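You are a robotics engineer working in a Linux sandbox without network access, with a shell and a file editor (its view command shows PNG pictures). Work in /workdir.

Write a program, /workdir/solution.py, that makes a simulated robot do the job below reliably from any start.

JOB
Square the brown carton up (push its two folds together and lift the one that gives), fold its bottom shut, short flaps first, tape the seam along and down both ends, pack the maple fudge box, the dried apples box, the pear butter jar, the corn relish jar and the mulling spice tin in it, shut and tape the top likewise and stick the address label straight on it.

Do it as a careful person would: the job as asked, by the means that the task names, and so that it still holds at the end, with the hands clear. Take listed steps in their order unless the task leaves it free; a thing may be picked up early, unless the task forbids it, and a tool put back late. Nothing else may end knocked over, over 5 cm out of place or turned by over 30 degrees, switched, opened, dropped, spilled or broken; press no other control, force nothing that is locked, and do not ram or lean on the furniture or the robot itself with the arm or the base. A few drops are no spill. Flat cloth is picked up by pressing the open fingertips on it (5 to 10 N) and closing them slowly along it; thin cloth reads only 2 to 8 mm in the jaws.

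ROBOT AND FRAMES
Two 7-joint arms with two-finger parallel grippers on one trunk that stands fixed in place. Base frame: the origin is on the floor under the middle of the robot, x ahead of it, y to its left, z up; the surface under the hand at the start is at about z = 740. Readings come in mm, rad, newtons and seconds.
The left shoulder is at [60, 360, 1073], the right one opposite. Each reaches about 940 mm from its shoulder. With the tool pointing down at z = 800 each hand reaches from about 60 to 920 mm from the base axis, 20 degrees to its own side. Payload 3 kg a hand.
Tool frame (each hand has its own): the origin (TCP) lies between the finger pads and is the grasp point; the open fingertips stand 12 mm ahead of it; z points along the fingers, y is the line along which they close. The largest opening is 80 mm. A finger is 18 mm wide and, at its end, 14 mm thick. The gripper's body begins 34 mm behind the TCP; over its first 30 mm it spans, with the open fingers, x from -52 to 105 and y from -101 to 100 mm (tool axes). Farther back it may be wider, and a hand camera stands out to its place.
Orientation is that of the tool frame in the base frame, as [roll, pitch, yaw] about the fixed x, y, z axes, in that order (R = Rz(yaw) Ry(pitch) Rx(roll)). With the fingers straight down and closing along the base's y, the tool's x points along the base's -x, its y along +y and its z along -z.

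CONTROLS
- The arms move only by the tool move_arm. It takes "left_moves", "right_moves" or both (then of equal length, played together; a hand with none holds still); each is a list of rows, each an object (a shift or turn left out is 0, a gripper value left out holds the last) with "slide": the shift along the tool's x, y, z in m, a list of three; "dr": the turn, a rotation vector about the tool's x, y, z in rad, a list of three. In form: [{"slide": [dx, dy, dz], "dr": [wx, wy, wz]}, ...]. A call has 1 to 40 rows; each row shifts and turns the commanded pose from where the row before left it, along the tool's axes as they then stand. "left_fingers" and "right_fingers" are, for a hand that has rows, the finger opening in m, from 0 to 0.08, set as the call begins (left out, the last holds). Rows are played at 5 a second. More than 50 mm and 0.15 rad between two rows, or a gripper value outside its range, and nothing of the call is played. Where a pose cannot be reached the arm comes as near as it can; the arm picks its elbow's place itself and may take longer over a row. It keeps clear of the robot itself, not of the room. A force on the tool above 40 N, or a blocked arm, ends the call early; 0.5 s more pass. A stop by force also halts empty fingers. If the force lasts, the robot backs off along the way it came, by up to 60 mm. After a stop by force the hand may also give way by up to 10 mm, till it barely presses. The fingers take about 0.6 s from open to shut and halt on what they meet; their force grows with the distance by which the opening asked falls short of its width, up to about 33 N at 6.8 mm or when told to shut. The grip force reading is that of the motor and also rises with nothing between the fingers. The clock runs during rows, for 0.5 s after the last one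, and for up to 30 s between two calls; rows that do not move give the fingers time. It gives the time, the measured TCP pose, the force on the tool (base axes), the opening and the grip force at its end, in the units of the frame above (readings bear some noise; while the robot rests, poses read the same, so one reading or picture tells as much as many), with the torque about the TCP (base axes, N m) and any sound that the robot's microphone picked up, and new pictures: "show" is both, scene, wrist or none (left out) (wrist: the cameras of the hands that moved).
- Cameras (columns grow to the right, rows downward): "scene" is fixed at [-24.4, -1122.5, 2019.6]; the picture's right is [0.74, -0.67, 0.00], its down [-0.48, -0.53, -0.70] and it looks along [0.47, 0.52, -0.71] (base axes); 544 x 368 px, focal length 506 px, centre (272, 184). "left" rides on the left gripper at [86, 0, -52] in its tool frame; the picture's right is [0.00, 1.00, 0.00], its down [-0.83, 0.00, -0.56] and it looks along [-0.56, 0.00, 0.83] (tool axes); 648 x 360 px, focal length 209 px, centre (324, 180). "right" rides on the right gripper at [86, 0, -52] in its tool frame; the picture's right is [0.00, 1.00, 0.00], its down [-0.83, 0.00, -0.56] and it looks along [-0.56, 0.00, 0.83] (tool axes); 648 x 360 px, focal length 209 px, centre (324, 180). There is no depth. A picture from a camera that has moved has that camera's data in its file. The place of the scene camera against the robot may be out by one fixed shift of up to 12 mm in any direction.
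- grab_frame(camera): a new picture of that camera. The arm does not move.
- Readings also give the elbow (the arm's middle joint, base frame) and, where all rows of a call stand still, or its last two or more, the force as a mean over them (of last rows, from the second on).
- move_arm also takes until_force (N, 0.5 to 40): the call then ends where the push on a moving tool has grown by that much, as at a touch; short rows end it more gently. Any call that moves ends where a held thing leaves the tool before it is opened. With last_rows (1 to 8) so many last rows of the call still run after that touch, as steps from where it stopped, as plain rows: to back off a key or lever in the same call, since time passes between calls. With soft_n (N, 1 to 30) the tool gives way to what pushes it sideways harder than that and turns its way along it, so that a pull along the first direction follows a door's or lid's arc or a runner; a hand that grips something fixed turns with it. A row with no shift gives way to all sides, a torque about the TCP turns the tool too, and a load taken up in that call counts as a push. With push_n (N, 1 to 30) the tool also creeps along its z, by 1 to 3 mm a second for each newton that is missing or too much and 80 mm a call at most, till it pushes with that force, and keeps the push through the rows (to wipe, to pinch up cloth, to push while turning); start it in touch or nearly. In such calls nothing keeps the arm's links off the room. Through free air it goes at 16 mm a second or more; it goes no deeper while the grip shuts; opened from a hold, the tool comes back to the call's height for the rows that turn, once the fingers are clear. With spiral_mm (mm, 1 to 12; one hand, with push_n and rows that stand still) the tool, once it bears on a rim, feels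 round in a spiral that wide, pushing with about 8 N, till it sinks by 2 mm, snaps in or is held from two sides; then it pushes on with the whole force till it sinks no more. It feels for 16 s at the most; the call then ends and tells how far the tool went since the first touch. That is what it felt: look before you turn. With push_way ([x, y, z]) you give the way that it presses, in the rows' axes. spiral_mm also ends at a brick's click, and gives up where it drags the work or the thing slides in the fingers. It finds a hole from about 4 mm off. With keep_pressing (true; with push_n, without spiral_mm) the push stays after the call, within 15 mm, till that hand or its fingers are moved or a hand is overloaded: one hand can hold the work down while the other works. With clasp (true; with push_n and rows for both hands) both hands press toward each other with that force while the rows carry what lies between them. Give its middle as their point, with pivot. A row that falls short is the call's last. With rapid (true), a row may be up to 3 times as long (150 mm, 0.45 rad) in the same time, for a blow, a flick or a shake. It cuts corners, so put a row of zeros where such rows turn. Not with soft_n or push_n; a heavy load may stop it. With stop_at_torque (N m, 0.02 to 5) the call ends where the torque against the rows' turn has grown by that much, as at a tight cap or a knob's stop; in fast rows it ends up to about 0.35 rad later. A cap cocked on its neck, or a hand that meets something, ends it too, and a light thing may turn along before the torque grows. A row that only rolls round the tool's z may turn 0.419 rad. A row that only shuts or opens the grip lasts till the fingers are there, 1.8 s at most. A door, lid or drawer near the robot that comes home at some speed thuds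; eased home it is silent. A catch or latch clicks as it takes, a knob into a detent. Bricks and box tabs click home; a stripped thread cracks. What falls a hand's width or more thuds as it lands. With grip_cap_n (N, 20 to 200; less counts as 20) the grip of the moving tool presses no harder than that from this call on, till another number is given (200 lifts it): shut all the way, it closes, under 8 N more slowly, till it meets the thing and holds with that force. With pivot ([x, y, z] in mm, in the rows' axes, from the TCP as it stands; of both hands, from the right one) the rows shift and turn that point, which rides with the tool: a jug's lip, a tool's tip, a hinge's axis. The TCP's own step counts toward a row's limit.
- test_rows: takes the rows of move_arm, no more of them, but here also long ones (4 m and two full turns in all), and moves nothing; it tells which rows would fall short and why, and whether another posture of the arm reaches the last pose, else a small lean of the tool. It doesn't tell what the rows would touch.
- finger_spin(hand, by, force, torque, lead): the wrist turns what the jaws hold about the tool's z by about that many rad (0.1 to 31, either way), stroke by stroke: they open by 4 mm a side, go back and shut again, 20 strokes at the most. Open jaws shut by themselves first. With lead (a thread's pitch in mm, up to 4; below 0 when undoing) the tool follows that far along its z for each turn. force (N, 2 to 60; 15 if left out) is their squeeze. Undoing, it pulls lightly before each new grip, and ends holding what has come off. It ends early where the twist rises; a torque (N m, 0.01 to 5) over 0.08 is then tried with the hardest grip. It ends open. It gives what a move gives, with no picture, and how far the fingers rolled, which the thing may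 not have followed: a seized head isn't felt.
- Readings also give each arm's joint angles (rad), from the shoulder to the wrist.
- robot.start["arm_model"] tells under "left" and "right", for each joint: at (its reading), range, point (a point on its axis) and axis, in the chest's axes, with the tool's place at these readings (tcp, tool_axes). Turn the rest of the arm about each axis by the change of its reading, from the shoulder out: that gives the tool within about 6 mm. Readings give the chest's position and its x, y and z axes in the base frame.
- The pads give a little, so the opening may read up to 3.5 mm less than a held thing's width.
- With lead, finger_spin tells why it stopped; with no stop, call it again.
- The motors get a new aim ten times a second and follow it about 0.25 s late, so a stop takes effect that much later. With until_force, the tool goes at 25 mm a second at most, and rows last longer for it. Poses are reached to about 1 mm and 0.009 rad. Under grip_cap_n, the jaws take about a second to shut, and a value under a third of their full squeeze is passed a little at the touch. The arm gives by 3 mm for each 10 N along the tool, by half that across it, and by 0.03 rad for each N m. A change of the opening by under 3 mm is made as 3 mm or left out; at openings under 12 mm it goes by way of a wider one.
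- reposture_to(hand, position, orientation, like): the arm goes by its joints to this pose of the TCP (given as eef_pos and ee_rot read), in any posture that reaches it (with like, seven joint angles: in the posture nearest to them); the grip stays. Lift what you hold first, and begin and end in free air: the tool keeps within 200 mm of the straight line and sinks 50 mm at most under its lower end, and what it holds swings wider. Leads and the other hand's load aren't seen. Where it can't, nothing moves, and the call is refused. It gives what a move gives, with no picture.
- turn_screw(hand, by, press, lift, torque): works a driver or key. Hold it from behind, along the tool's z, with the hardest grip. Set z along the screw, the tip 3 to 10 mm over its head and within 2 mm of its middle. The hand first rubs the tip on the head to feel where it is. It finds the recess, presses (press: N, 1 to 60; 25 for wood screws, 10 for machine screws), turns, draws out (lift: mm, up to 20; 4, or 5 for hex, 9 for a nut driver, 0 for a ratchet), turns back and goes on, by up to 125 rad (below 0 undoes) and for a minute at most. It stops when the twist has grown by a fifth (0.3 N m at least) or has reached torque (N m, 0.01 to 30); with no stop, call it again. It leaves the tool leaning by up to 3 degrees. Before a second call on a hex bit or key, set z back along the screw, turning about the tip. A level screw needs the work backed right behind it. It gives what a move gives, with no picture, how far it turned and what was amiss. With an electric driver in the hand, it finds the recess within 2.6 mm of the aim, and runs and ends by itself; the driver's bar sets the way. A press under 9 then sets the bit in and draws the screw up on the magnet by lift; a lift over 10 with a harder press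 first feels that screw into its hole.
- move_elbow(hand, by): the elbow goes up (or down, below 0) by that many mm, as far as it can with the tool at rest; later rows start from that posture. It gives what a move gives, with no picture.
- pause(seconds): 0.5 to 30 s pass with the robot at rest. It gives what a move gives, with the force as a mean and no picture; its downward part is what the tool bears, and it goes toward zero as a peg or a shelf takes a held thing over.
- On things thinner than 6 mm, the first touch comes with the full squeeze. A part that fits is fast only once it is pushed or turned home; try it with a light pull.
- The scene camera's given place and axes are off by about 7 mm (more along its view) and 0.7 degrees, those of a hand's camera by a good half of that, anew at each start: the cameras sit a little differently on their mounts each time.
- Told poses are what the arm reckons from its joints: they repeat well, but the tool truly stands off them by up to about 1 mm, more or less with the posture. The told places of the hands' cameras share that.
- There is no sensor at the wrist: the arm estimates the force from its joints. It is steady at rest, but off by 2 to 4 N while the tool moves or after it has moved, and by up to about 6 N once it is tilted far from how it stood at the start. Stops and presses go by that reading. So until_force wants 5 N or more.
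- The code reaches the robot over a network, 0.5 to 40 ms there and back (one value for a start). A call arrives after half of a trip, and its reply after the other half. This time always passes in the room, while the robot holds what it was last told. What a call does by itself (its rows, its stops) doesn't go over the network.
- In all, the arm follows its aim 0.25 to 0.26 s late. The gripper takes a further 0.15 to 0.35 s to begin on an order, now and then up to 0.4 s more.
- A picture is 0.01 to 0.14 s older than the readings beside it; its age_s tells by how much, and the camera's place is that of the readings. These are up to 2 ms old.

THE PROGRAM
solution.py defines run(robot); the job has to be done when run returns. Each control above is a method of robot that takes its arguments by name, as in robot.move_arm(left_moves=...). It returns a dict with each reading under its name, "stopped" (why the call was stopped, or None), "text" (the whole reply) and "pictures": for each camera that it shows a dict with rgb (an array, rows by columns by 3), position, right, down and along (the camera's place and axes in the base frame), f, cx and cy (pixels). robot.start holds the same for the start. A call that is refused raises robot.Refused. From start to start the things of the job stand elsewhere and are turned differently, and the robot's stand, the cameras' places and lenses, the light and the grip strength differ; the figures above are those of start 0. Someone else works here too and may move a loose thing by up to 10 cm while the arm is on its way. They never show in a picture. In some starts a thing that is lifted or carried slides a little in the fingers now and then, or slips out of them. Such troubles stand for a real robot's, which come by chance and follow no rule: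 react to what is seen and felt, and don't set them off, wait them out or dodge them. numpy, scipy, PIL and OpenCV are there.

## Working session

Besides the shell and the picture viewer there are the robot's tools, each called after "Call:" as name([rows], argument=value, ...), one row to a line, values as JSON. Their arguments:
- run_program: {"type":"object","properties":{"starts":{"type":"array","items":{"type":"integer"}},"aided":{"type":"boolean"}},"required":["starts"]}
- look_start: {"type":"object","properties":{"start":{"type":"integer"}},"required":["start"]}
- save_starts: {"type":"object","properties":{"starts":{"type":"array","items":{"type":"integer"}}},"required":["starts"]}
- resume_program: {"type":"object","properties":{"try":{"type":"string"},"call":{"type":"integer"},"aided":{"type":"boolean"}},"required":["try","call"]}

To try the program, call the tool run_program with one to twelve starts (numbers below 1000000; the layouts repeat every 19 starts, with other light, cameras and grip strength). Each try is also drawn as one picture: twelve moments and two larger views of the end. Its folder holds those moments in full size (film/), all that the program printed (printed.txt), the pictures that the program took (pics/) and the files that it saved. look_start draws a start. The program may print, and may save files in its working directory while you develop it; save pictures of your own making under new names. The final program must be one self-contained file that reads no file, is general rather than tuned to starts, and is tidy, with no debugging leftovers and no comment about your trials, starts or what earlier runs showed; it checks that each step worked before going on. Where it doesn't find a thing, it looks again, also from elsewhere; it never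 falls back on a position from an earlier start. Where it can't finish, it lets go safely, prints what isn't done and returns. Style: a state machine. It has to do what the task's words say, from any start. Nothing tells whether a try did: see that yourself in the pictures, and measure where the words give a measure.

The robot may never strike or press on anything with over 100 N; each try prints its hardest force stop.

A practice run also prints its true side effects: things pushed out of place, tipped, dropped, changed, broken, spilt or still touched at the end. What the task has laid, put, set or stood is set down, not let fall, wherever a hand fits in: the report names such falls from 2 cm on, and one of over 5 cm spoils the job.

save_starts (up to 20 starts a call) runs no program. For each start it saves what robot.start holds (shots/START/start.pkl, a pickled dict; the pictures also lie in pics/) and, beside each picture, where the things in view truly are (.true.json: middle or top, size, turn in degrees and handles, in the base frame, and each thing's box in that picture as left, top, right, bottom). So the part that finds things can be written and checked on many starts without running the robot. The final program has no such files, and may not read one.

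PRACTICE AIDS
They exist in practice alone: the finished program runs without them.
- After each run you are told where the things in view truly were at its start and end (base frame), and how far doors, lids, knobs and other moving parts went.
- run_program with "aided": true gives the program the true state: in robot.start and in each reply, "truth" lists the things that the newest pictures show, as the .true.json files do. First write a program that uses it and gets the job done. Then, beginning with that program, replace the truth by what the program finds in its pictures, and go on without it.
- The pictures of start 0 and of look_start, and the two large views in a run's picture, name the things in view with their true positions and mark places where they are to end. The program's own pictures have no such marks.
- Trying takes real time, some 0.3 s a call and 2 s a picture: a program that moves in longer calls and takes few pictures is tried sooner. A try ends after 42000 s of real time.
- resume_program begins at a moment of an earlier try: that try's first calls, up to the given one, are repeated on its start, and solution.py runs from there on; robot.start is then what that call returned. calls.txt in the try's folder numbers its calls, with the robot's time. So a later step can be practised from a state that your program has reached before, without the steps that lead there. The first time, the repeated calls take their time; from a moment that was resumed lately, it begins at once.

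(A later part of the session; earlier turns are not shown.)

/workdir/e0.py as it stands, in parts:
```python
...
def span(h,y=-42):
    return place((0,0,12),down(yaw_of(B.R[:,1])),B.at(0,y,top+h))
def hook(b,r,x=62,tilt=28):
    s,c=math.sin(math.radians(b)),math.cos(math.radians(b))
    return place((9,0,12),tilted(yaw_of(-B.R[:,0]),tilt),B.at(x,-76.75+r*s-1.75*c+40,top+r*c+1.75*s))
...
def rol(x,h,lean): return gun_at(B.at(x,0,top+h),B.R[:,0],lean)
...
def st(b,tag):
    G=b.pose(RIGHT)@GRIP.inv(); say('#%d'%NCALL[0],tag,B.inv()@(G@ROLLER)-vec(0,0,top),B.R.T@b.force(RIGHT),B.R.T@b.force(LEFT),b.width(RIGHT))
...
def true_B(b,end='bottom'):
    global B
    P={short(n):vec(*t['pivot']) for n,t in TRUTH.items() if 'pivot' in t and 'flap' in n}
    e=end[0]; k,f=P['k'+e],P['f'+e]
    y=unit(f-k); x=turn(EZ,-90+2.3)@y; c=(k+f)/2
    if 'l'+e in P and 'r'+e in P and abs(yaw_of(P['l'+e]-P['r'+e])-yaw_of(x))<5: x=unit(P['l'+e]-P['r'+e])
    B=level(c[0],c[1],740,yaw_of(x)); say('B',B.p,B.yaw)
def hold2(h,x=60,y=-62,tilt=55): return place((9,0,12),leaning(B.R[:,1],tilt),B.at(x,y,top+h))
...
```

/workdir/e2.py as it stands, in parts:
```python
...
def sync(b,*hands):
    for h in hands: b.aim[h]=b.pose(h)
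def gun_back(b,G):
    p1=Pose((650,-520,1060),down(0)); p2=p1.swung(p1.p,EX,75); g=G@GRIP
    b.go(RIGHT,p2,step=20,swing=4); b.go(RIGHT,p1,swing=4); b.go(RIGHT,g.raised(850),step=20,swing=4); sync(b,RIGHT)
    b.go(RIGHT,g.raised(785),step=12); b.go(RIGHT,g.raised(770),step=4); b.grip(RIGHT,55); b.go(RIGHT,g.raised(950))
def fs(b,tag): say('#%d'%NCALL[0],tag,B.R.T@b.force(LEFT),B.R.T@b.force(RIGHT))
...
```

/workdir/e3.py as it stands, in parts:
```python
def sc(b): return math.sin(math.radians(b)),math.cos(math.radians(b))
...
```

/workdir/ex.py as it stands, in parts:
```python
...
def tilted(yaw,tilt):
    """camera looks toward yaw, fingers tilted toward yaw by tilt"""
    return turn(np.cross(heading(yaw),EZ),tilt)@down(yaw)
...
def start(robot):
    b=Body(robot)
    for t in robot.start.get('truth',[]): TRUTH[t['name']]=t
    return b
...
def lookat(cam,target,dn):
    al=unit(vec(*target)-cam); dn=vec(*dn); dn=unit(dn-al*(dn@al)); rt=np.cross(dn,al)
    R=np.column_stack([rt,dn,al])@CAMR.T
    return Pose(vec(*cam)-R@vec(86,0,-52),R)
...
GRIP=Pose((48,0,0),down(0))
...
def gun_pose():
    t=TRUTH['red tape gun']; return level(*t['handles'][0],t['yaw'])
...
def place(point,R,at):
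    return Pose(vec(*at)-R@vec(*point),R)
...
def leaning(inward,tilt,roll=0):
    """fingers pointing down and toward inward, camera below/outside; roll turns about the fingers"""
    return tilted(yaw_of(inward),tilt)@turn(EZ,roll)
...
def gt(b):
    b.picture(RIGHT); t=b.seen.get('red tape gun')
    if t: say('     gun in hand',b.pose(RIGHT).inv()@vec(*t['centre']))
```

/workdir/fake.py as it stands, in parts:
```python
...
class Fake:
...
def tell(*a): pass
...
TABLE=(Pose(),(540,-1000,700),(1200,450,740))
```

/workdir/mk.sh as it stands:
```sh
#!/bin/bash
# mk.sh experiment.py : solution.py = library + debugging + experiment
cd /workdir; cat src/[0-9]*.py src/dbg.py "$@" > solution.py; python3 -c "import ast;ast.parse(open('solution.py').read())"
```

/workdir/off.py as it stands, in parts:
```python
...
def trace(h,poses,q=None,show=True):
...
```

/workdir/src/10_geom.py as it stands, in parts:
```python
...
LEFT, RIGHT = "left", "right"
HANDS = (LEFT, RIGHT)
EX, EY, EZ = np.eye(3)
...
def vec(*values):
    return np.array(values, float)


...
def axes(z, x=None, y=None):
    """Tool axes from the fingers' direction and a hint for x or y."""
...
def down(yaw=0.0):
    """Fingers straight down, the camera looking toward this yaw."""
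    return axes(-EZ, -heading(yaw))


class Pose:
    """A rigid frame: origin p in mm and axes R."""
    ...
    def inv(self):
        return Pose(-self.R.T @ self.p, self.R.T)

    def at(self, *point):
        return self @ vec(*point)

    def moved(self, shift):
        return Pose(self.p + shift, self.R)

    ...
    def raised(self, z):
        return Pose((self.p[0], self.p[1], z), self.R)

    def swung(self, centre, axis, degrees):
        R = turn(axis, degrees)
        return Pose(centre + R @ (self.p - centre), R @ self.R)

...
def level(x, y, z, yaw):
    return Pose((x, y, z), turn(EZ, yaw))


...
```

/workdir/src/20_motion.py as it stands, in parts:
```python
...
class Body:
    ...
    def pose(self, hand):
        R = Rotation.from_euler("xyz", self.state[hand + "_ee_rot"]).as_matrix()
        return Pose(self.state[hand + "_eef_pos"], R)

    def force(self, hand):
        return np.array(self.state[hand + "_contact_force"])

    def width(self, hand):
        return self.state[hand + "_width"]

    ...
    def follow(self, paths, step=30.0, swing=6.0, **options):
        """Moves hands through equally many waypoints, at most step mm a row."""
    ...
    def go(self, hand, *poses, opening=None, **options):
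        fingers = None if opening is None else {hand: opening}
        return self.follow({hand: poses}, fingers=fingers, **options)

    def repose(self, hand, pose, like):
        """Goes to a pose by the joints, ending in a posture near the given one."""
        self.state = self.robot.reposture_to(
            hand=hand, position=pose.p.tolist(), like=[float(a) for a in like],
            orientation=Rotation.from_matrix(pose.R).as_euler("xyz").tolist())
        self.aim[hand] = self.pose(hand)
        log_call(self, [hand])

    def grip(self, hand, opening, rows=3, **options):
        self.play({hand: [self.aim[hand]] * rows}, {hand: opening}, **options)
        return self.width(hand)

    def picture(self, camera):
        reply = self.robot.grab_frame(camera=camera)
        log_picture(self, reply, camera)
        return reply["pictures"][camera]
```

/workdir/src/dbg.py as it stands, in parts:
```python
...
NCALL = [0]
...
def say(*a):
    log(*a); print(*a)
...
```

View /workdir/v/a.png

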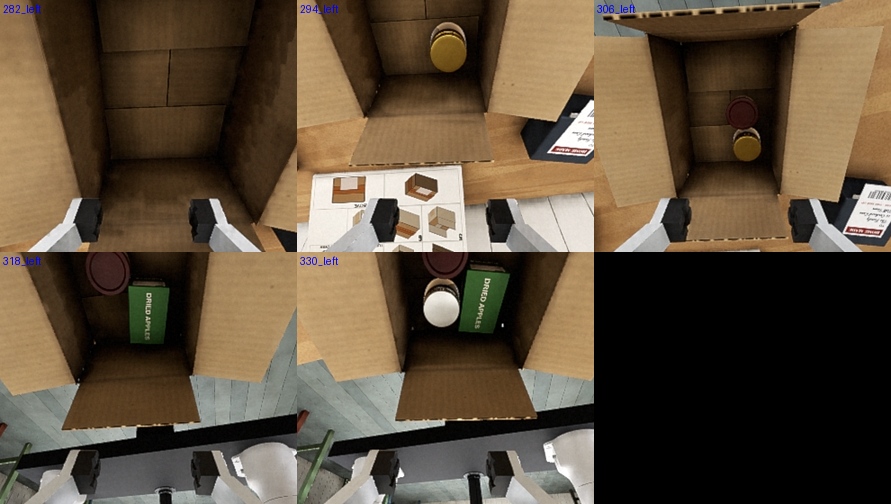

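```bash
cd /workdir; cat > e4.py <<'E'
ROLLER=vec(238,-33,0)
def sflap(end,b,r,tilt):
    s,c=sc(b)
    return place((-9,0,12) if b<90-tilt else (9,0,12),leaning(-end*B.R[:,0],tilt),B.at(end*(106.75-r*s+1.75*c),0,top-5.75+r*c+1.75*s))
def lflap(side,b,r,tilt,x=-28):
    s,c=sc(b); edge=np.interp(b-(90-tilt),[-8,8],[-9,9])
    return place((edge,0,12),leaning(-side*B.R[:,1],tilt),B.at(x,side*(76.75-r*s+1.75*c),top-1.75+r*c+1.75*s))
def top_short(b):
    T={LEFT:(1,12),RIGHT:(-1,4)}
    b.follow({LEFT:[Pose((520,150,1080),down(-100)),sflap(1,-10,150,12)],RIGHT:[Pose((680,-300,1080),down(80)),sflap(-1,-10,150,4)]},fingers={LEFT:50,RIGHT:50}); sync(b,*HANDS)
    b.follow({h:[sflap(e,-14,60,t)] for h,(e,t) in T.items()},step=15)
    for keys in (((0,58),(20,56),(45,50),(70,42),(90,34)),((105,30),(120,30))):
        b.follow({h:[sflap(e,*k,t) for k in keys] for h,(e,t) in T.items()},step=6); fs(b,keys[-1]); tell(b,'',RIGHT)
    b.follow({h:[sflap(e,*k,t) for k in ((90,28),(40,40),(-10,80),(-15,150))] for h,(e,t) in T.items()},step=15); tell(b,'short',RIGHT,LEFT)
def top_long(b):
    b.go(RIGHT,Pose(B.at(-40,220,300),down(75)),opening=70)
    b.follow({LEFT:[span(125).moved(B.R[:,0]*60),span(120),span(55)],RIGHT:[lflap(1,-70,190,40),lflap(1,-95,120,55),lflap(1,-98,58,60)]},fingers={LEFT:80,RIGHT:70}); sync(b,*HANDS)
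    b.go(LEFT,span(-6),step=8); tell(b,'span',LEFT,'scene'); fs(b,'')
    b.go(RIGHT,*[lflap(1,*p) for p in ((-75,56,62),(-50,58,68),(-25,62,74),(0,66,78),(15,64,78),(30,62,78),(45,58,78),(62,52,82),(78,46,86),(94,42,89))],step=6); fs(b,'near')
    b.go(LEFT,span(60),span(120),step=20); tell(b,'',LEFT)
    b.go(LEFT,lflap(-1,-40,170,20,20),lflap(-1,-95,120,50,20),lflap(-1,-98,58,55,20))
    b.go(LEFT,*[lflap(-1,*p,55,20) for p in ((-75,56),(-50,56),(-25,58),(0,60),(25,58),(50,52))],step=8); fs(b,'far')
    b.go(LEFT,lflap(-1,0,80,50,20),lflap(-1,-10,130,30,20),hook(-8,125)); tell(b,'',LEFT)
    b.go(LEFT,hook(-20,66))
    b.go(LEFT,*[hook(*p).moved(B.R[:,1]*min(4,p[0]/3)) for p in ((0,64),(20,60),(45,52),(70,44),(92,40))],step=6)
    P=b.aim[RIGHT].moved(vec(0,0,8)+B.R[:,1]*3); b.go(RIGHT,P,P.moved(B.R[:,1]*70))
    b.go(LEFT,b.aim[LEFT].moved(vec(0,0,-8)),step=4); tell(b,'held','scene',LEFT); fs(b,'')
E
cat > e1.py <<'E'
def run(robot):
    global B,top
    b=start(robot); B=level(641.5,-103,740,165); top=114.75
    top_short(b); top_long(b); true_B(b,'top')
E
cat > /tmp/t3.py <<'E'
exec(open('/workdir/fake.py').read())
for f_ in ('e0','e2','e3','e4','e1'): exec(open('/workdir/%s.py'%f_).read())
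f=Fake({LEFT:np.radians([13,40,34,78,-22,71,-146]),RIGHT:np.radians([-8,-4,1,125,0,55,-6])},(80,80))
f.obst={'table':TABLE,'feeder':(level(864,-47,740,-98),(-60,-80,0),(60,60,75))}; true_B=lambda *a:0
run(f)
E
python3 /tmp/t3.py | grep -E "UNR|:" ; ./mk.sh ex.py e0.py e2.py e3.py e4.py e1.py
```

```text
9  R[-21 45 25 113 94 69 -158]  Rcam-table:9
10  L[7 44 41 76 -29 70 -55]  Rcam-table:9
11  L[-32 68 59 99 1 41 -100]  Rcam-table:9
12  L[-23 64 63 99 3 36 -91]  Rcam-table:9
13  L[31 16 5 117 -30 23 46]  Rcam-table:9
14  L[33 23 1 118 -37 16 52]  Rcam-table:9
15  L[42 33 -3 110 -42 15 64]  Rcam-table:9 Rbody1-Lfing:9 Lfing-Rbody1:10
16  R[-27 41 22 118 89 74 -157]  Rbody2-Lbody1:8 Lbody1-Rbody2:9
```

Call:
resume_program(try="052_start9", call=268, aided=true)

```text
start 9: the program ran to its end; ended at 562 s after 27 calls; force stops 1, the hardest at 43 N; side effects: parcel back top is still touched; parcel front top is still touched; dried apples box was let fall 3 cm into its place; pear butter jar was let fall 3 cm into its place; mulling spice tin was let fall 3 cm into its place; picture: runs/053_start9/film.png
truly, at the start (base frame, mm): brown carton middle [727.0, -182.0, 742.0], turned -106.0 degrees; maple fudge box middle [707.0, 4.0, 758.0], turned 53.0 degrees; brown carton inside top [680.0, -169.0, 818.0], turned -106.0 degrees; dried apples box middle [704.0, 121.0, 762.0], turned 91.0 degrees; pear butter jar middle [726.0, 271.0, 763.0], turned 123.0 degrees; corn relish jar middle [620.0, 98.0, 763.0], turned -109.0 degrees; mulling spice tin middle [610.0, 195.0, 760.0], turned 166.0 degrees; address label middle [881.0, 99.0, 815.0], turned -112.0 degrees; brown carton back bottom flap middle [596.0, -301.0, 751.0], turned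 to 0.0 degrees (shut 90.0, open 0.0); brown carton back wall middle [687.0, -327.0, 751.0], turned to 178.0 degrees (shut 90.0, open 0.0); brown carton front bottom flap middle [637.0, -157.0, 742.0], turned to 0.0 degrees (shut 90.0, open 0.0); brown carton back top flap middle [777.0, -352.0, 751.0], turned to 0.0 degrees (shut 90.0, open 0.0); brown carton left bottom flap middle [649.0, -129.0, 748.0], turned to 0.0 degrees (shut 90.0, open 0.0); brown carton left wall middle [735.0, -153.0, 748.0], turned to 2.0 degrees (shut 90.0, open 0.0); label feeder middle [905.0, 89.0, 777.0], turned -112.0 degrees; brown carton front top flap middle [818.0, -208.0, 742.0], turned to 0.0 degrees (shut 90.0, open 0.0)
truly, at the end (base frame, mm): brown carton middle [623.0, -176.0, 797.0], turned 164.0 degrees; address label middle [881.0, 99.0, 815.0], turned -112.0 degrees; brown carton right top flap middle [576.0, -81.0, 849.0], turned to 89.7 degrees (shut 90.0, open 0.0); brown carton front top flap middle [634.0, -140.0, 854.0], turned to 89.2 degrees (shut 90.0, open 0.0); brown carton back top flap middle [650.0, -64.0, 853.0], turned to 90.0 degrees (shut 90.0, open 0.0); brown carton right wall middle [539.0, -72.0, 797.0], turned to 87.4 degrees (shut 90.0, open 0.0); brown carton back wall middle [661.0, -27.0, 797.0], turned to 92.6 degrees (shut 90.0, open 0.0); brown carton left wall middle [744.0, -132.0, 797.0], turned to 87.4 degrees (shut 90.0, open 0.0); red tape gun middle [763.0, -575.0, 769.0], turned 21.0 degrees; label feeder middle [905.0, 89.0, 777.0], turned -112.0 degrees
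truly, parts that move: brown carton back bottom flap turns from 90 (shut) to 0 (open) degrees: 0 at the start, 0 to 90 on the way, 90 at the end; brown carton back wall turns from 90 (shut) to 0 (open) degrees: 178 at the start, 92.5 to 178 on the way, 92.6 at the end; brown carton front bottom flap turns from 90 (shut) to 0 (open) degrees: 0 at the start, 0 to 90 on the way, 90 at the end; brown carton back top flap turns from 90 (shut) to 0 (open) degrees: 0 at the start, -87.2 to 90 on the way, 90 at the end; brown carton left bottom flap turns from 90 (shut) to 0 (open) degrees: 0 at the start, 0 to 89.7 on the way, 89.7 at the end; brown carton left wall turns from 90 (shut) to 0 (open) degrees: 2 at the start, 2 to 87.5 on the way, 87.4 at the end; brown carton front top flap turns from 90 (shut) to 0 (open) degrees: 0 at the start, -84.7 to 89.2 on the way, 89.2 at the end; brown carton right top flap turns from 90 (shut) to 0 (open) degrees: -0 at the start, -0 to 112.1 on the way, 89.7 at the end
#3 (90, 34) [3.6 0.8 5.6] [-2.8 -0.3  5.1]
#4  [622, -178, 797] 163.0 90 fb=90 ft=-73 kt=-75 kw=92 lt=86 lw=87 rb=89 rt=84 rw=87
#5 (120, 30) [-6.  -0.6  4.9] [ 5.1 -0.2  6.5]
#6  [622, -178, 797] 163.0 90 fb=90 ft=-73 kt=-75 kw=92 lt=115 lw=87 rb=89 rt=112 rw=87
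#9 short [622, -178, 798] 163.0 90 ft=-73 kb=90 kt=-75 kw=92 lt=58 lw=87 rb=89 rt=56 rw=87
#14 span [622, -177, 798] 163.0 90 fb=90 ft=-73 kb=90 kt=-75 kw=92 lb=89 lt=90 lw=87 rb=89 rt=90 rw=87
#14  [-1.3  0.1  4.8] [ 1.7  1.4 -0.1]
#15 near [-2.2 -0.3  3.8] [ 2.1 -1.1 11.3]
#17  [623, -176, 797] 164.0 90 fb=90 ft=88 kt=-75 kw=92 lb=89 lt=89 lw=87 rt=89
#19 far [-1.2 -4.6 -0.5] [ 2.3  0.5 13. ]
#21  [623, -176, 797] 164.0 90 ft=88 kb=90 kt=8 kw=92 lb=89 lt=89 lw=87 rt=89 rw=87
#27 held [623, -176, 797] 164.0 90 ft=89 kb=90 kt=90 kw=92 lb=89 lt=89 lw=87 rt=89 rw=87
#27  [ 3.  -1.2 15.8] [ 1.3 -3.2 -0.1]
B [ 642.  -101.5  740. ] 167.9926428795897
```

```bash
cd /workdir; python3 - <<'E'
from PIL import Image
a=Image.open('runs/053_start9/film.png').convert('RGB').crop((0,600,1280,1000))
b=Image.open('runs/039_start9/pics/202_right.png').convert('RGB').crop((360,20,648,280)).resize((576,520),Image.LANCZOS)
c=Image.open('runs/046_start9/pics/220_left.png').convert('RGB').rotate(180).crop((40,140,200,270)).resize((640,520),Image.LANCZOS)
W=Image.new('RGB',(1280,920)); W.paste(a,(0,0)); W.paste(b,(0,400)); W.paste(c,(600,400)); W.save('v/a.png')
E
python3 -c "
import json
for t in json.load(open('/workdir/shots/9/pics/000_scene.true.json'))['things']:
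    if 'label' in t['name'] or t['name'] in('brown carton','brown carton inside'): print(t)
print(json.load(open('/workdir/shots/9/pics/000_scene.true.json')).keys())"
```

```text
{'name': 'brown carton', 'centre': [727.0, -182.0, 742.0], 'size': [210.0, 111.0, 4.0], 'yaw': -106.0, 'tilt': 0, 'foot_top_z': [740.0, 743.0]}
{'name': 'brown carton inside', 'top': [680.0, -169.0, 818.0], 'size': [198.0, 138.0], 'yaw': -106.0}
{'name': 'address label', 'centre': [881.0, 99.0, 815.0], 'size': [76.0, 114.0, 0.0], 'yaw': -112.0, 'tilt': 0, 'foot_top_z': [814.0, 816.0]}
{'name': 'label feeder', 'centre': [905.0, 89.0, 777.0], 'size': [120.0, 118.0, 75.0], 'yaw': -112.0, 'tilt': 0, 'foot_top_z': [740.0, 815.0]}
dict_keys(['time_s', 'things'])
```

View /workdir/v/a.png

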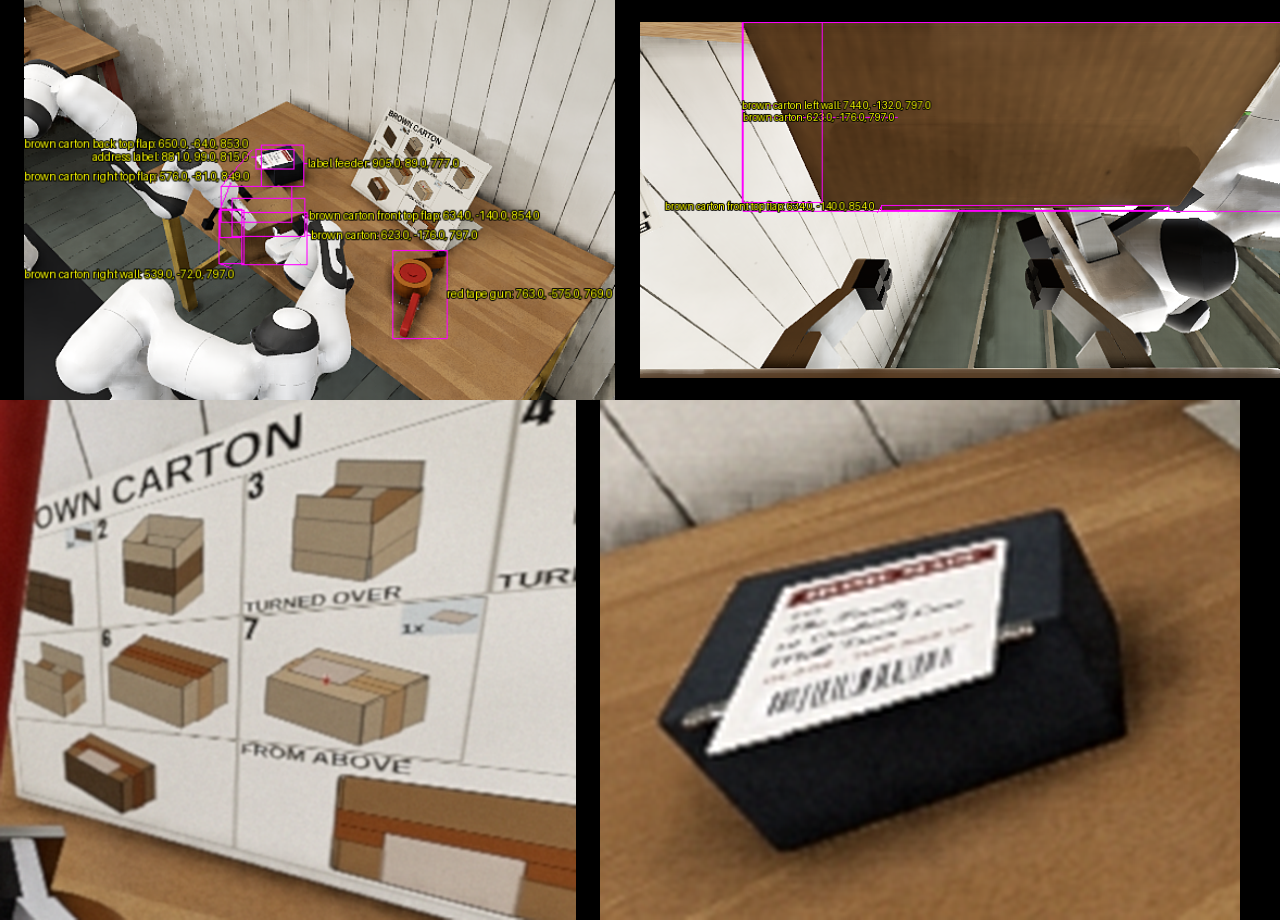

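```bash
cd /workdir; cat > e5.py <<'E'
def roller_at(b): return B.inv()@((b.pose(RIGHT)@GRIP.inv())@ROLLER)-vec(0,0,top)
def bear(b,x,h,lean,way,want):
    """advances the roller until it lags behind its aim; returns the aim that presses as wanted"""
    way=vec(*way); at=vec(x,h)
    for k in range(7):
        b.go(RIGHT,rol(*at,lean),step=3); r=roller_at(b)[[0,2]]; lag=(at-r)@way
        say('#%d bear'%NCALL[0],at,r,round(lag,1),B.R.T@b.force(RIGHT),b.width(RIGHT))
        if lag>0.55*want: return at+way*(want-lag)
        at=at+way*3
def tape(b):
    b.go(RIGHT,rol(-190,40,-15),rol(-140,-52,-22),swing=4,step=16); sync(b,RIGHT); gt(b)
    x,_=bear(b,-117,-52,-22,(1,0),4.5)
    b.go(RIGHT,*[rol(*p) for p in ((x,-50,-22),(x,-4,-22),(x,9,-22),(x+6,16,-18),(x+16,16,-10))],step=4,swing=3)
    _,h=bear(b,x+16,9,-10,(0,-1),3.3)
    b.go(RIGHT,rol(x+110,h,-10),step=5); st(b,'half')
    b.go(LEFT,b.aim[LEFT].moved(vec(0,0,35)+B.R[:,0]*20),step=8); sync(b,LEFT)
    b.go(LEFT,b.aim[LEFT].moved(B.R[:,0]*20-B.R[:,1]*140),opening=20)
    b.go(LEFT,hold2(40,x=30,y=-110),hold2(12,x=30)); b.go(LEFT,hold2(-5,x=30),step=4); fs(b,'hold2')
    e=x+116+120.5
    b.go(RIGHT,*[rol(*p) for p in ((e-80,h,0),(e-40,h,12),(e-16,h+1,22),(e-3,h+1,30),(e+7,2,40),(e+8,-8,50),(e+5,-15,55))],step=4,swing=3); st(b,'corner')
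    x2,_=bear(b,e-4,-16,55,(-1,0),3.5)
    b.go(RIGHT,rol(x2,-56,55),step=4); st(b,'w')
    for L in (44,39,35,31):
        b.go(RIGHT,rol(x2+(44-L)*.3,-56,L),swing=2); st(b,'tilt %d'%L)
        if 'snap' in b.state['text']: break
    b.go(RIGHT,rol(150,-56,L),step=5); b.go(RIGHT,rol(200,0,30),step=12)
    b.go(LEFT,b.aim[LEFT].moved(vec(0,0,40)),step=8); b.go(LEFT,Pose((560,200,1100),down(-60)))
    b.go(RIGHT,rol(180,100,20),rol(0,100,0),rol(-150,100,0),step=25)
def pick_gun2(b):
    global GRIP
    b.go(RIGHT,b.aim[RIGHT].moved(vec(0,-30,200)))
    b.repose(RIGHT,Pose((600,-520,1000),down(0)),np.radians([-10,0,0,130,0,50,-10]))
    b.go(RIGHT,Pose((650,-600,1000),down(0)),opening=55); b.picture(RIGHT); G0=gun_pose()
    for k in range(3):
        G=gun_pose(); g=G@GRIP
        b.go(RIGHT,g.raised(820),opening=55); sync(b,RIGHT); b.go(RIGHT,g,step=15); b.grip(RIGHT,0,grip_cap_n=200)
        b.go(RIGHT,g.raised(800),step=5)
        b.picture(RIGHT); c=b.pose(RIGHT).inv()@vec(*b.seen['red tape gun']['centre']); say('in hand',c)
        if abs(c[2])<4: break
        b.go(RIGHT,g,step=6); b.grip(RIGHT,55); b.go(RIGHT,g.raised(850)); b.picture(RIGHT)
    p1=Pose((650,-520,1060),down(0))
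    b.go(RIGHT,g.raised(850),p1,step=14,swing=3)
    b.go(RIGHT,p1.swung(p1.p,EX,75),swing=4); return G0
E
cat > e1.py <<'E'
def run(robot):
    global B,top
    b=start(robot); B=level(642,-101.5,740,164); top=114.75
    G=pick_gun2(b); tape(b); gun_back(b,G)
    b.go(LEFT,lookat(B.at(260,-110,260),B.at(60,0,100),(0,0,1))); b.picture(LEFT)
    b.go(LEFT,Pose((560,200,1100),down(-60)))
    b.go(RIGHT,Pose((740,-200,1000),tilted(165,-10))) if 0 else b.go(RIGHT,Pose((700,-300,1050),down(80)),Pose(B.at(-110,60,200),down(135))); b.picture(RIGHT)
E
./mk.sh ex.py e0.py e2.py e3.py e4.py e5.py e1.py
```

```text
(no output)
```

Call:
resume_program(try="053_start9", call=295, aided=true)

```text
start 9: the program ran to its end; ended at 688 s after 47 calls; force stops 0; side effects: dried apples box was let fall 3 cm into its place; pear butter jar was let fall 3 cm into its place; mulling spice tin was let fall 3 cm into its place; picture: runs/054_start9/film.png
truly, at the start (base frame, mm): brown carton middle [727.0, -182.0, 742.0], turned -106.0 degrees; maple fudge box middle [707.0, 4.0, 758.0], turned 53.0 degrees; brown carton inside top [680.0, -169.0, 818.0], turned -106.0 degrees; dried apples box middle [704.0, 121.0, 762.0], turned 91.0 degrees; pear butter jar middle [726.0, 271.0, 763.0], turned 123.0 degrees; corn relish jar middle [620.0, 98.0, 763.0], turned -109.0 degrees; mulling spice tin middle [610.0, 195.0, 760.0], turned 166.0 degrees; address label middle [881.0, 99.0, 815.0], turned -112.0 degrees; brown carton back bottom flap middle [596.0, -301.0, 751.0], turned to 0.0 degrees (shut 90.0, open 0.0); brown carton back wall middle [687.0, -327.0, 751.0], turned to 178.0 degrees (shut 90.0, open 0.0); brown carton front bottom flap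 middle [637.0, -157.0, 742.0], turned to 0.0 degrees (shut 90.0, open 0.0); brown carton back top flap middle [777.0, -352.0, 751.0], turned to 0.0 degrees (shut 90.0, open 0.0); brown carton left bottom flap middle [649.0, -129.0, 748.0], turned to 0.0 degrees (shut 90.0, open 0.0); brown carton left wall middle [735.0, -153.0, 748.0], turned to 2.0 degrees (shut 90.0, open 0.0); label feeder middle [905.0, 89.0, 777.0], turned -112.0 degrees; brown carton front top flap middle [818.0, -208.0, 742.0], turned to 0.0 degrees (shut 90.0, open 0.0)
truly, at the end (base frame, mm): brown carton middle [623.0, -176.0, 797.0], turned 163.0 degrees; maple fudge box middle [683.0, 347.0, 758.0], turned -3.0 degrees; address label middle [881.0, 99.0, 815.0], turned -112.0 degrees; brown carton left top flap middle [707.0, -123.0, 849.0], turned to 90.0 degrees (shut 90.0, open 0.0); brown carton front top flap middle [634.0, -140.0, 853.0], turned to 90.3 degrees (shut 90.0, open 0.0); brown carton left wall middle [744.0, -132.0, 797.0], turned to 87.4 degrees (shut 90.0, open 0.0); brown carton back top flap middle [650.0, -64.0, 853.0], turned to 90.3 degrees (shut 90.0, open 0.0); brown carton right top flap middle [576.0, -81.0, 849.0], turned to 90.0 degrees (shut 90.0, open 0.0); brown carton back wall middle [661.0, -27.0, 797.0], turned to 92.6 degrees (shut 90.0, open 0.0); brown carton right wall middle [539.0, -71.0, 797.0], turned to 87.4 degrees (shut 90.0, open 0.0); label feeder middle [905.0, 89.0, 777.0], turned -112.0 degrees; leaflet middle [1085.0, -356.0, 873.0], turned -98.0 degrees; red tape gun middle [763.0, -577.0, 769.0], turned 21.0 degrees
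truly, parts that move: brown carton back bottom flap turns from 90 (shut) to 0 (open) degrees: 0 at the start, 0 to 90 on the way, 90 at the end; brown carton back wall turns from 90 (shut) to 0 (open) degrees: 178 at the start, 92.6 to 178 on the way, 92.6 at the end; brown carton front bottom flap turns from 90 (shut) to 0 (open) degrees: 0 at the start, 0 to 90 on the way, 90 at the end; brown carton back top flap turns from 90 (shut) to 0 (open) degrees: 0 at the start, -75.9 to 90.3 on the way, 90.3 at the end; brown carton left bottom flap turns from 90 (shut) to 0 (open) degrees: 0 at the start, 0 to 89.7 on the way, 89.7 at the end; brown carton left wall turns from 90 (shut) to 0 (open) degrees: 2 at the start, 2 to 87.4 on the way, 87.4 at the end; brown carton front top flap turns from 90 (shut) to 0 (open) degrees: 0 at the start, -73.7 to 90.3 on the way, 90.3 at the end; brown carton right top flap turns from 90 (shut) to 0 (open) degrees: -0 at the start, -0 to 112.1 on the way, 90 at the end
in hand [-44.1  17.1  -0.2]
     gun in hand [-44.7  17.1  -0.7]
   rip
#14 bear [-117.  -52.] [-119.8  -52.4] 2.8 [-1.1 -1.7 -5.1] 21.9
  #15 t=603 R[ 801 -148 1053] e[ 1.  -0.9  0.8]/0.1 F[-0.4 -1.  -4.2] w21.9 heard: rip, rip
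#16 bear [-99.3   9. ] [-100.5    9.2] 0.2 [ 0.9  0.4 -2.9] 21.9
   rip
#17 bear [-99.3   6. ] [-99.1   8.1] 2.1 [0.6 0.3 1.4] 21.9
  #18 t=609 R[ 710 -121 1044] e[0.2 0.  2.5]/0.6 F[-0.9  0.6  1.2] w21.9 heard: rip, rip
#18 half [-3.7  0.5  8. ] [ 1.  -0.3  1.2] [ 1.7 -0.4 14.7] 21.9
#22 hold2 [-0.5 -0.4 12.4] [-0.9  0.3  4.1]
  #23 t=627 R[ 560  -78 1055] e[-0.2  0.2  3.1]/0.4 F[1.2 0.4 3.8] w21.9 heard: rip, rip, rip, rip, rip
   rip
#25 corner [127.7  -0.2 -13.2] [ 1.9 -0.7 -4.1] [-0.2  0.9 12.8] 21.9
#26 bear [117.2 -16. ] [118.6 -14.5] 1.4 [ 2.6 -0.4 -4.1] 21.9
   rip
#27 bear [114.2 -16. ] [118.3 -16.9] 4.1 [ 4.8 -0.1 -4. ] 21.9
#28 w [117.6  -0.4 -55.3] [ 5.7  0.6 -4.8] [-0.7  0.2 12.7] 21.9
   rip
#29 tilt 44 [117.5  -0.2 -54.9] [ 4.2  0.6 -5.9] [-1.3  0.5 11.9] 22.1
  #30 t=646 R[439 -43 969] e[-0.9  1.   2.2]/0.7 F[-5.9  1.3 -5.8] w22.1 heard: snap
#30 tilt 39 [119.5  -0.6 -54.9] [ 6.   0.4 -5.8] [-1.2  0.4 12.3] 22.1
```

```bash
cd /workdir; python3 - <<'E'
from PIL import Image
import glob
a=Image.open(sorted(glob.glob('runs/054*/pics/*left.png'))[-1]).convert('RGB').rotate(180)
b=Image.open(sorted(glob.glob('runs/054*/pics/*right.png'))[-1]).convert('RGB').rotate(180)
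W=Image.new('RGB',(1296,360)); W.paste(a,(0,0)); W.paste(b,(648,0)); W.save('v/a.png')
E
```

```text
(no output)
```

View /workdir/v/a.png

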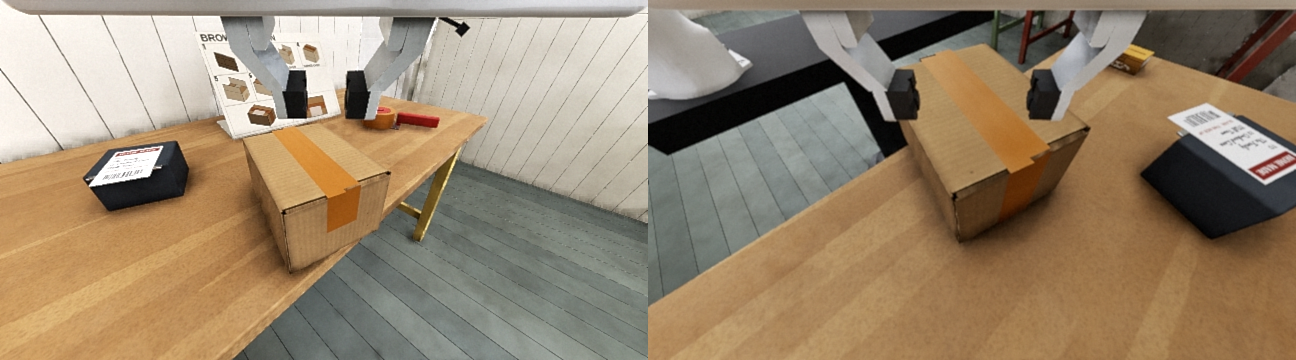

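```bash
cd /workdir; cat > e6.py <<'E'
def nip(F,s,h,pitch,side=1):
    """F: x along the label; the fingertips s along and h above F; camera on the left for side=1"""
    z=F.R[:,0]*math.cos(math.radians(pitch))-EZ*math.sin(math.radians(pitch))
    return place((0,0,12),axes(z,x=F.R[:,1]*side),F.at(s,0,h))
def lab(b,tag,*cams):
    for c in cams:
        b.picture(c); t=b.seen.get('address label'); say('#%d'%NCALL[0],tag,t and (t['centre'],t['yaw'],t['tilt'],t['size']),b.force(LEFT),b.width(LEFT))
E
cat > e1.py <<'E'
def run(robot):
    global B,top
    b=start(robot); B=level(642,-101.5,740,163); top=114.75
    L=level(881,99,815,-22)@Pose((-57,0,0))
    b.go(RIGHT,Pose((680,-300,1050),down(90)))
    b.follow({RIGHT:[lookat(L.at(10,-230,90),L.at(10,0,10),(0,0,1))],LEFT:[nip(L,-50,90,45)]},fingers={LEFT:20,RIGHT:80}); sync(b,LEFT); lab(b,'',RIGHT)
    b.go(LEFT,nip(L,-8,18,40),nip(L,13,0,40),step=5); lab(b,'in',RIGHT,LEFT)
    b.grip(LEFT,0); lab(b,'shut',RIGHT)
    for p in (30,60,95):
        b.go(LEFT,nip(L,23+p-(11+p)*0.5,(11+p)*0.866,40),step=4); lab(b,'peel %d'%p,RIGHT)
    b.go(LEFT,nip(L,40,130,40),step=6); lab(b,'free',RIGHT,LEFT)
E
cat > /tmp/t3.py <<'E'
exec(open('/workdir/fake.py').read())
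for f_ in ('e0','e2','e3','e4','e6','e1'): exec(open('/workdir/%s.py'%f_).read())
q=trace(RIGHT,[Pose((700,-300,1050),down(80)),Pose((730,-190,940),down(135))],show=False)
f=Fake({LEFT:trace(LEFT,[Pose((560,200,1100),down(-60))],show=False),RIGHT:q},(80,80))
f.obst={'table':TABLE,'feeder':(level(905,89,740,-112),(-60,-59,0),(60,59,75)),'carton':(level(642,-101.5,740,163),(-109,-79,0),(109,79,115))}; lab=lambda *a:0
run(f)
E
python3 /tmp/t3.py ; ./mk.sh ex.py e0.py e2.py e3.py e4.py e6.py e1.py
```

```text
1  R[-5 14 11 104 -3 63 -82]  
2  L[8 38 6 108 -23 -11 -77] R[7 50 23 79 20 30 -65]  
3  L[12 60 2 86 -20 -16 -78]  
4  L[12 60 2 86 -20 -16 -78]  
5  L[11 58 5 83 -21 -11 -79]  
6  L[9 57 8 80 -21 -7 -79]  
7  L[8 57 10 76 -21 -2 -81]  
8  L[7 48 10 86 -22 -3 -80]  
```

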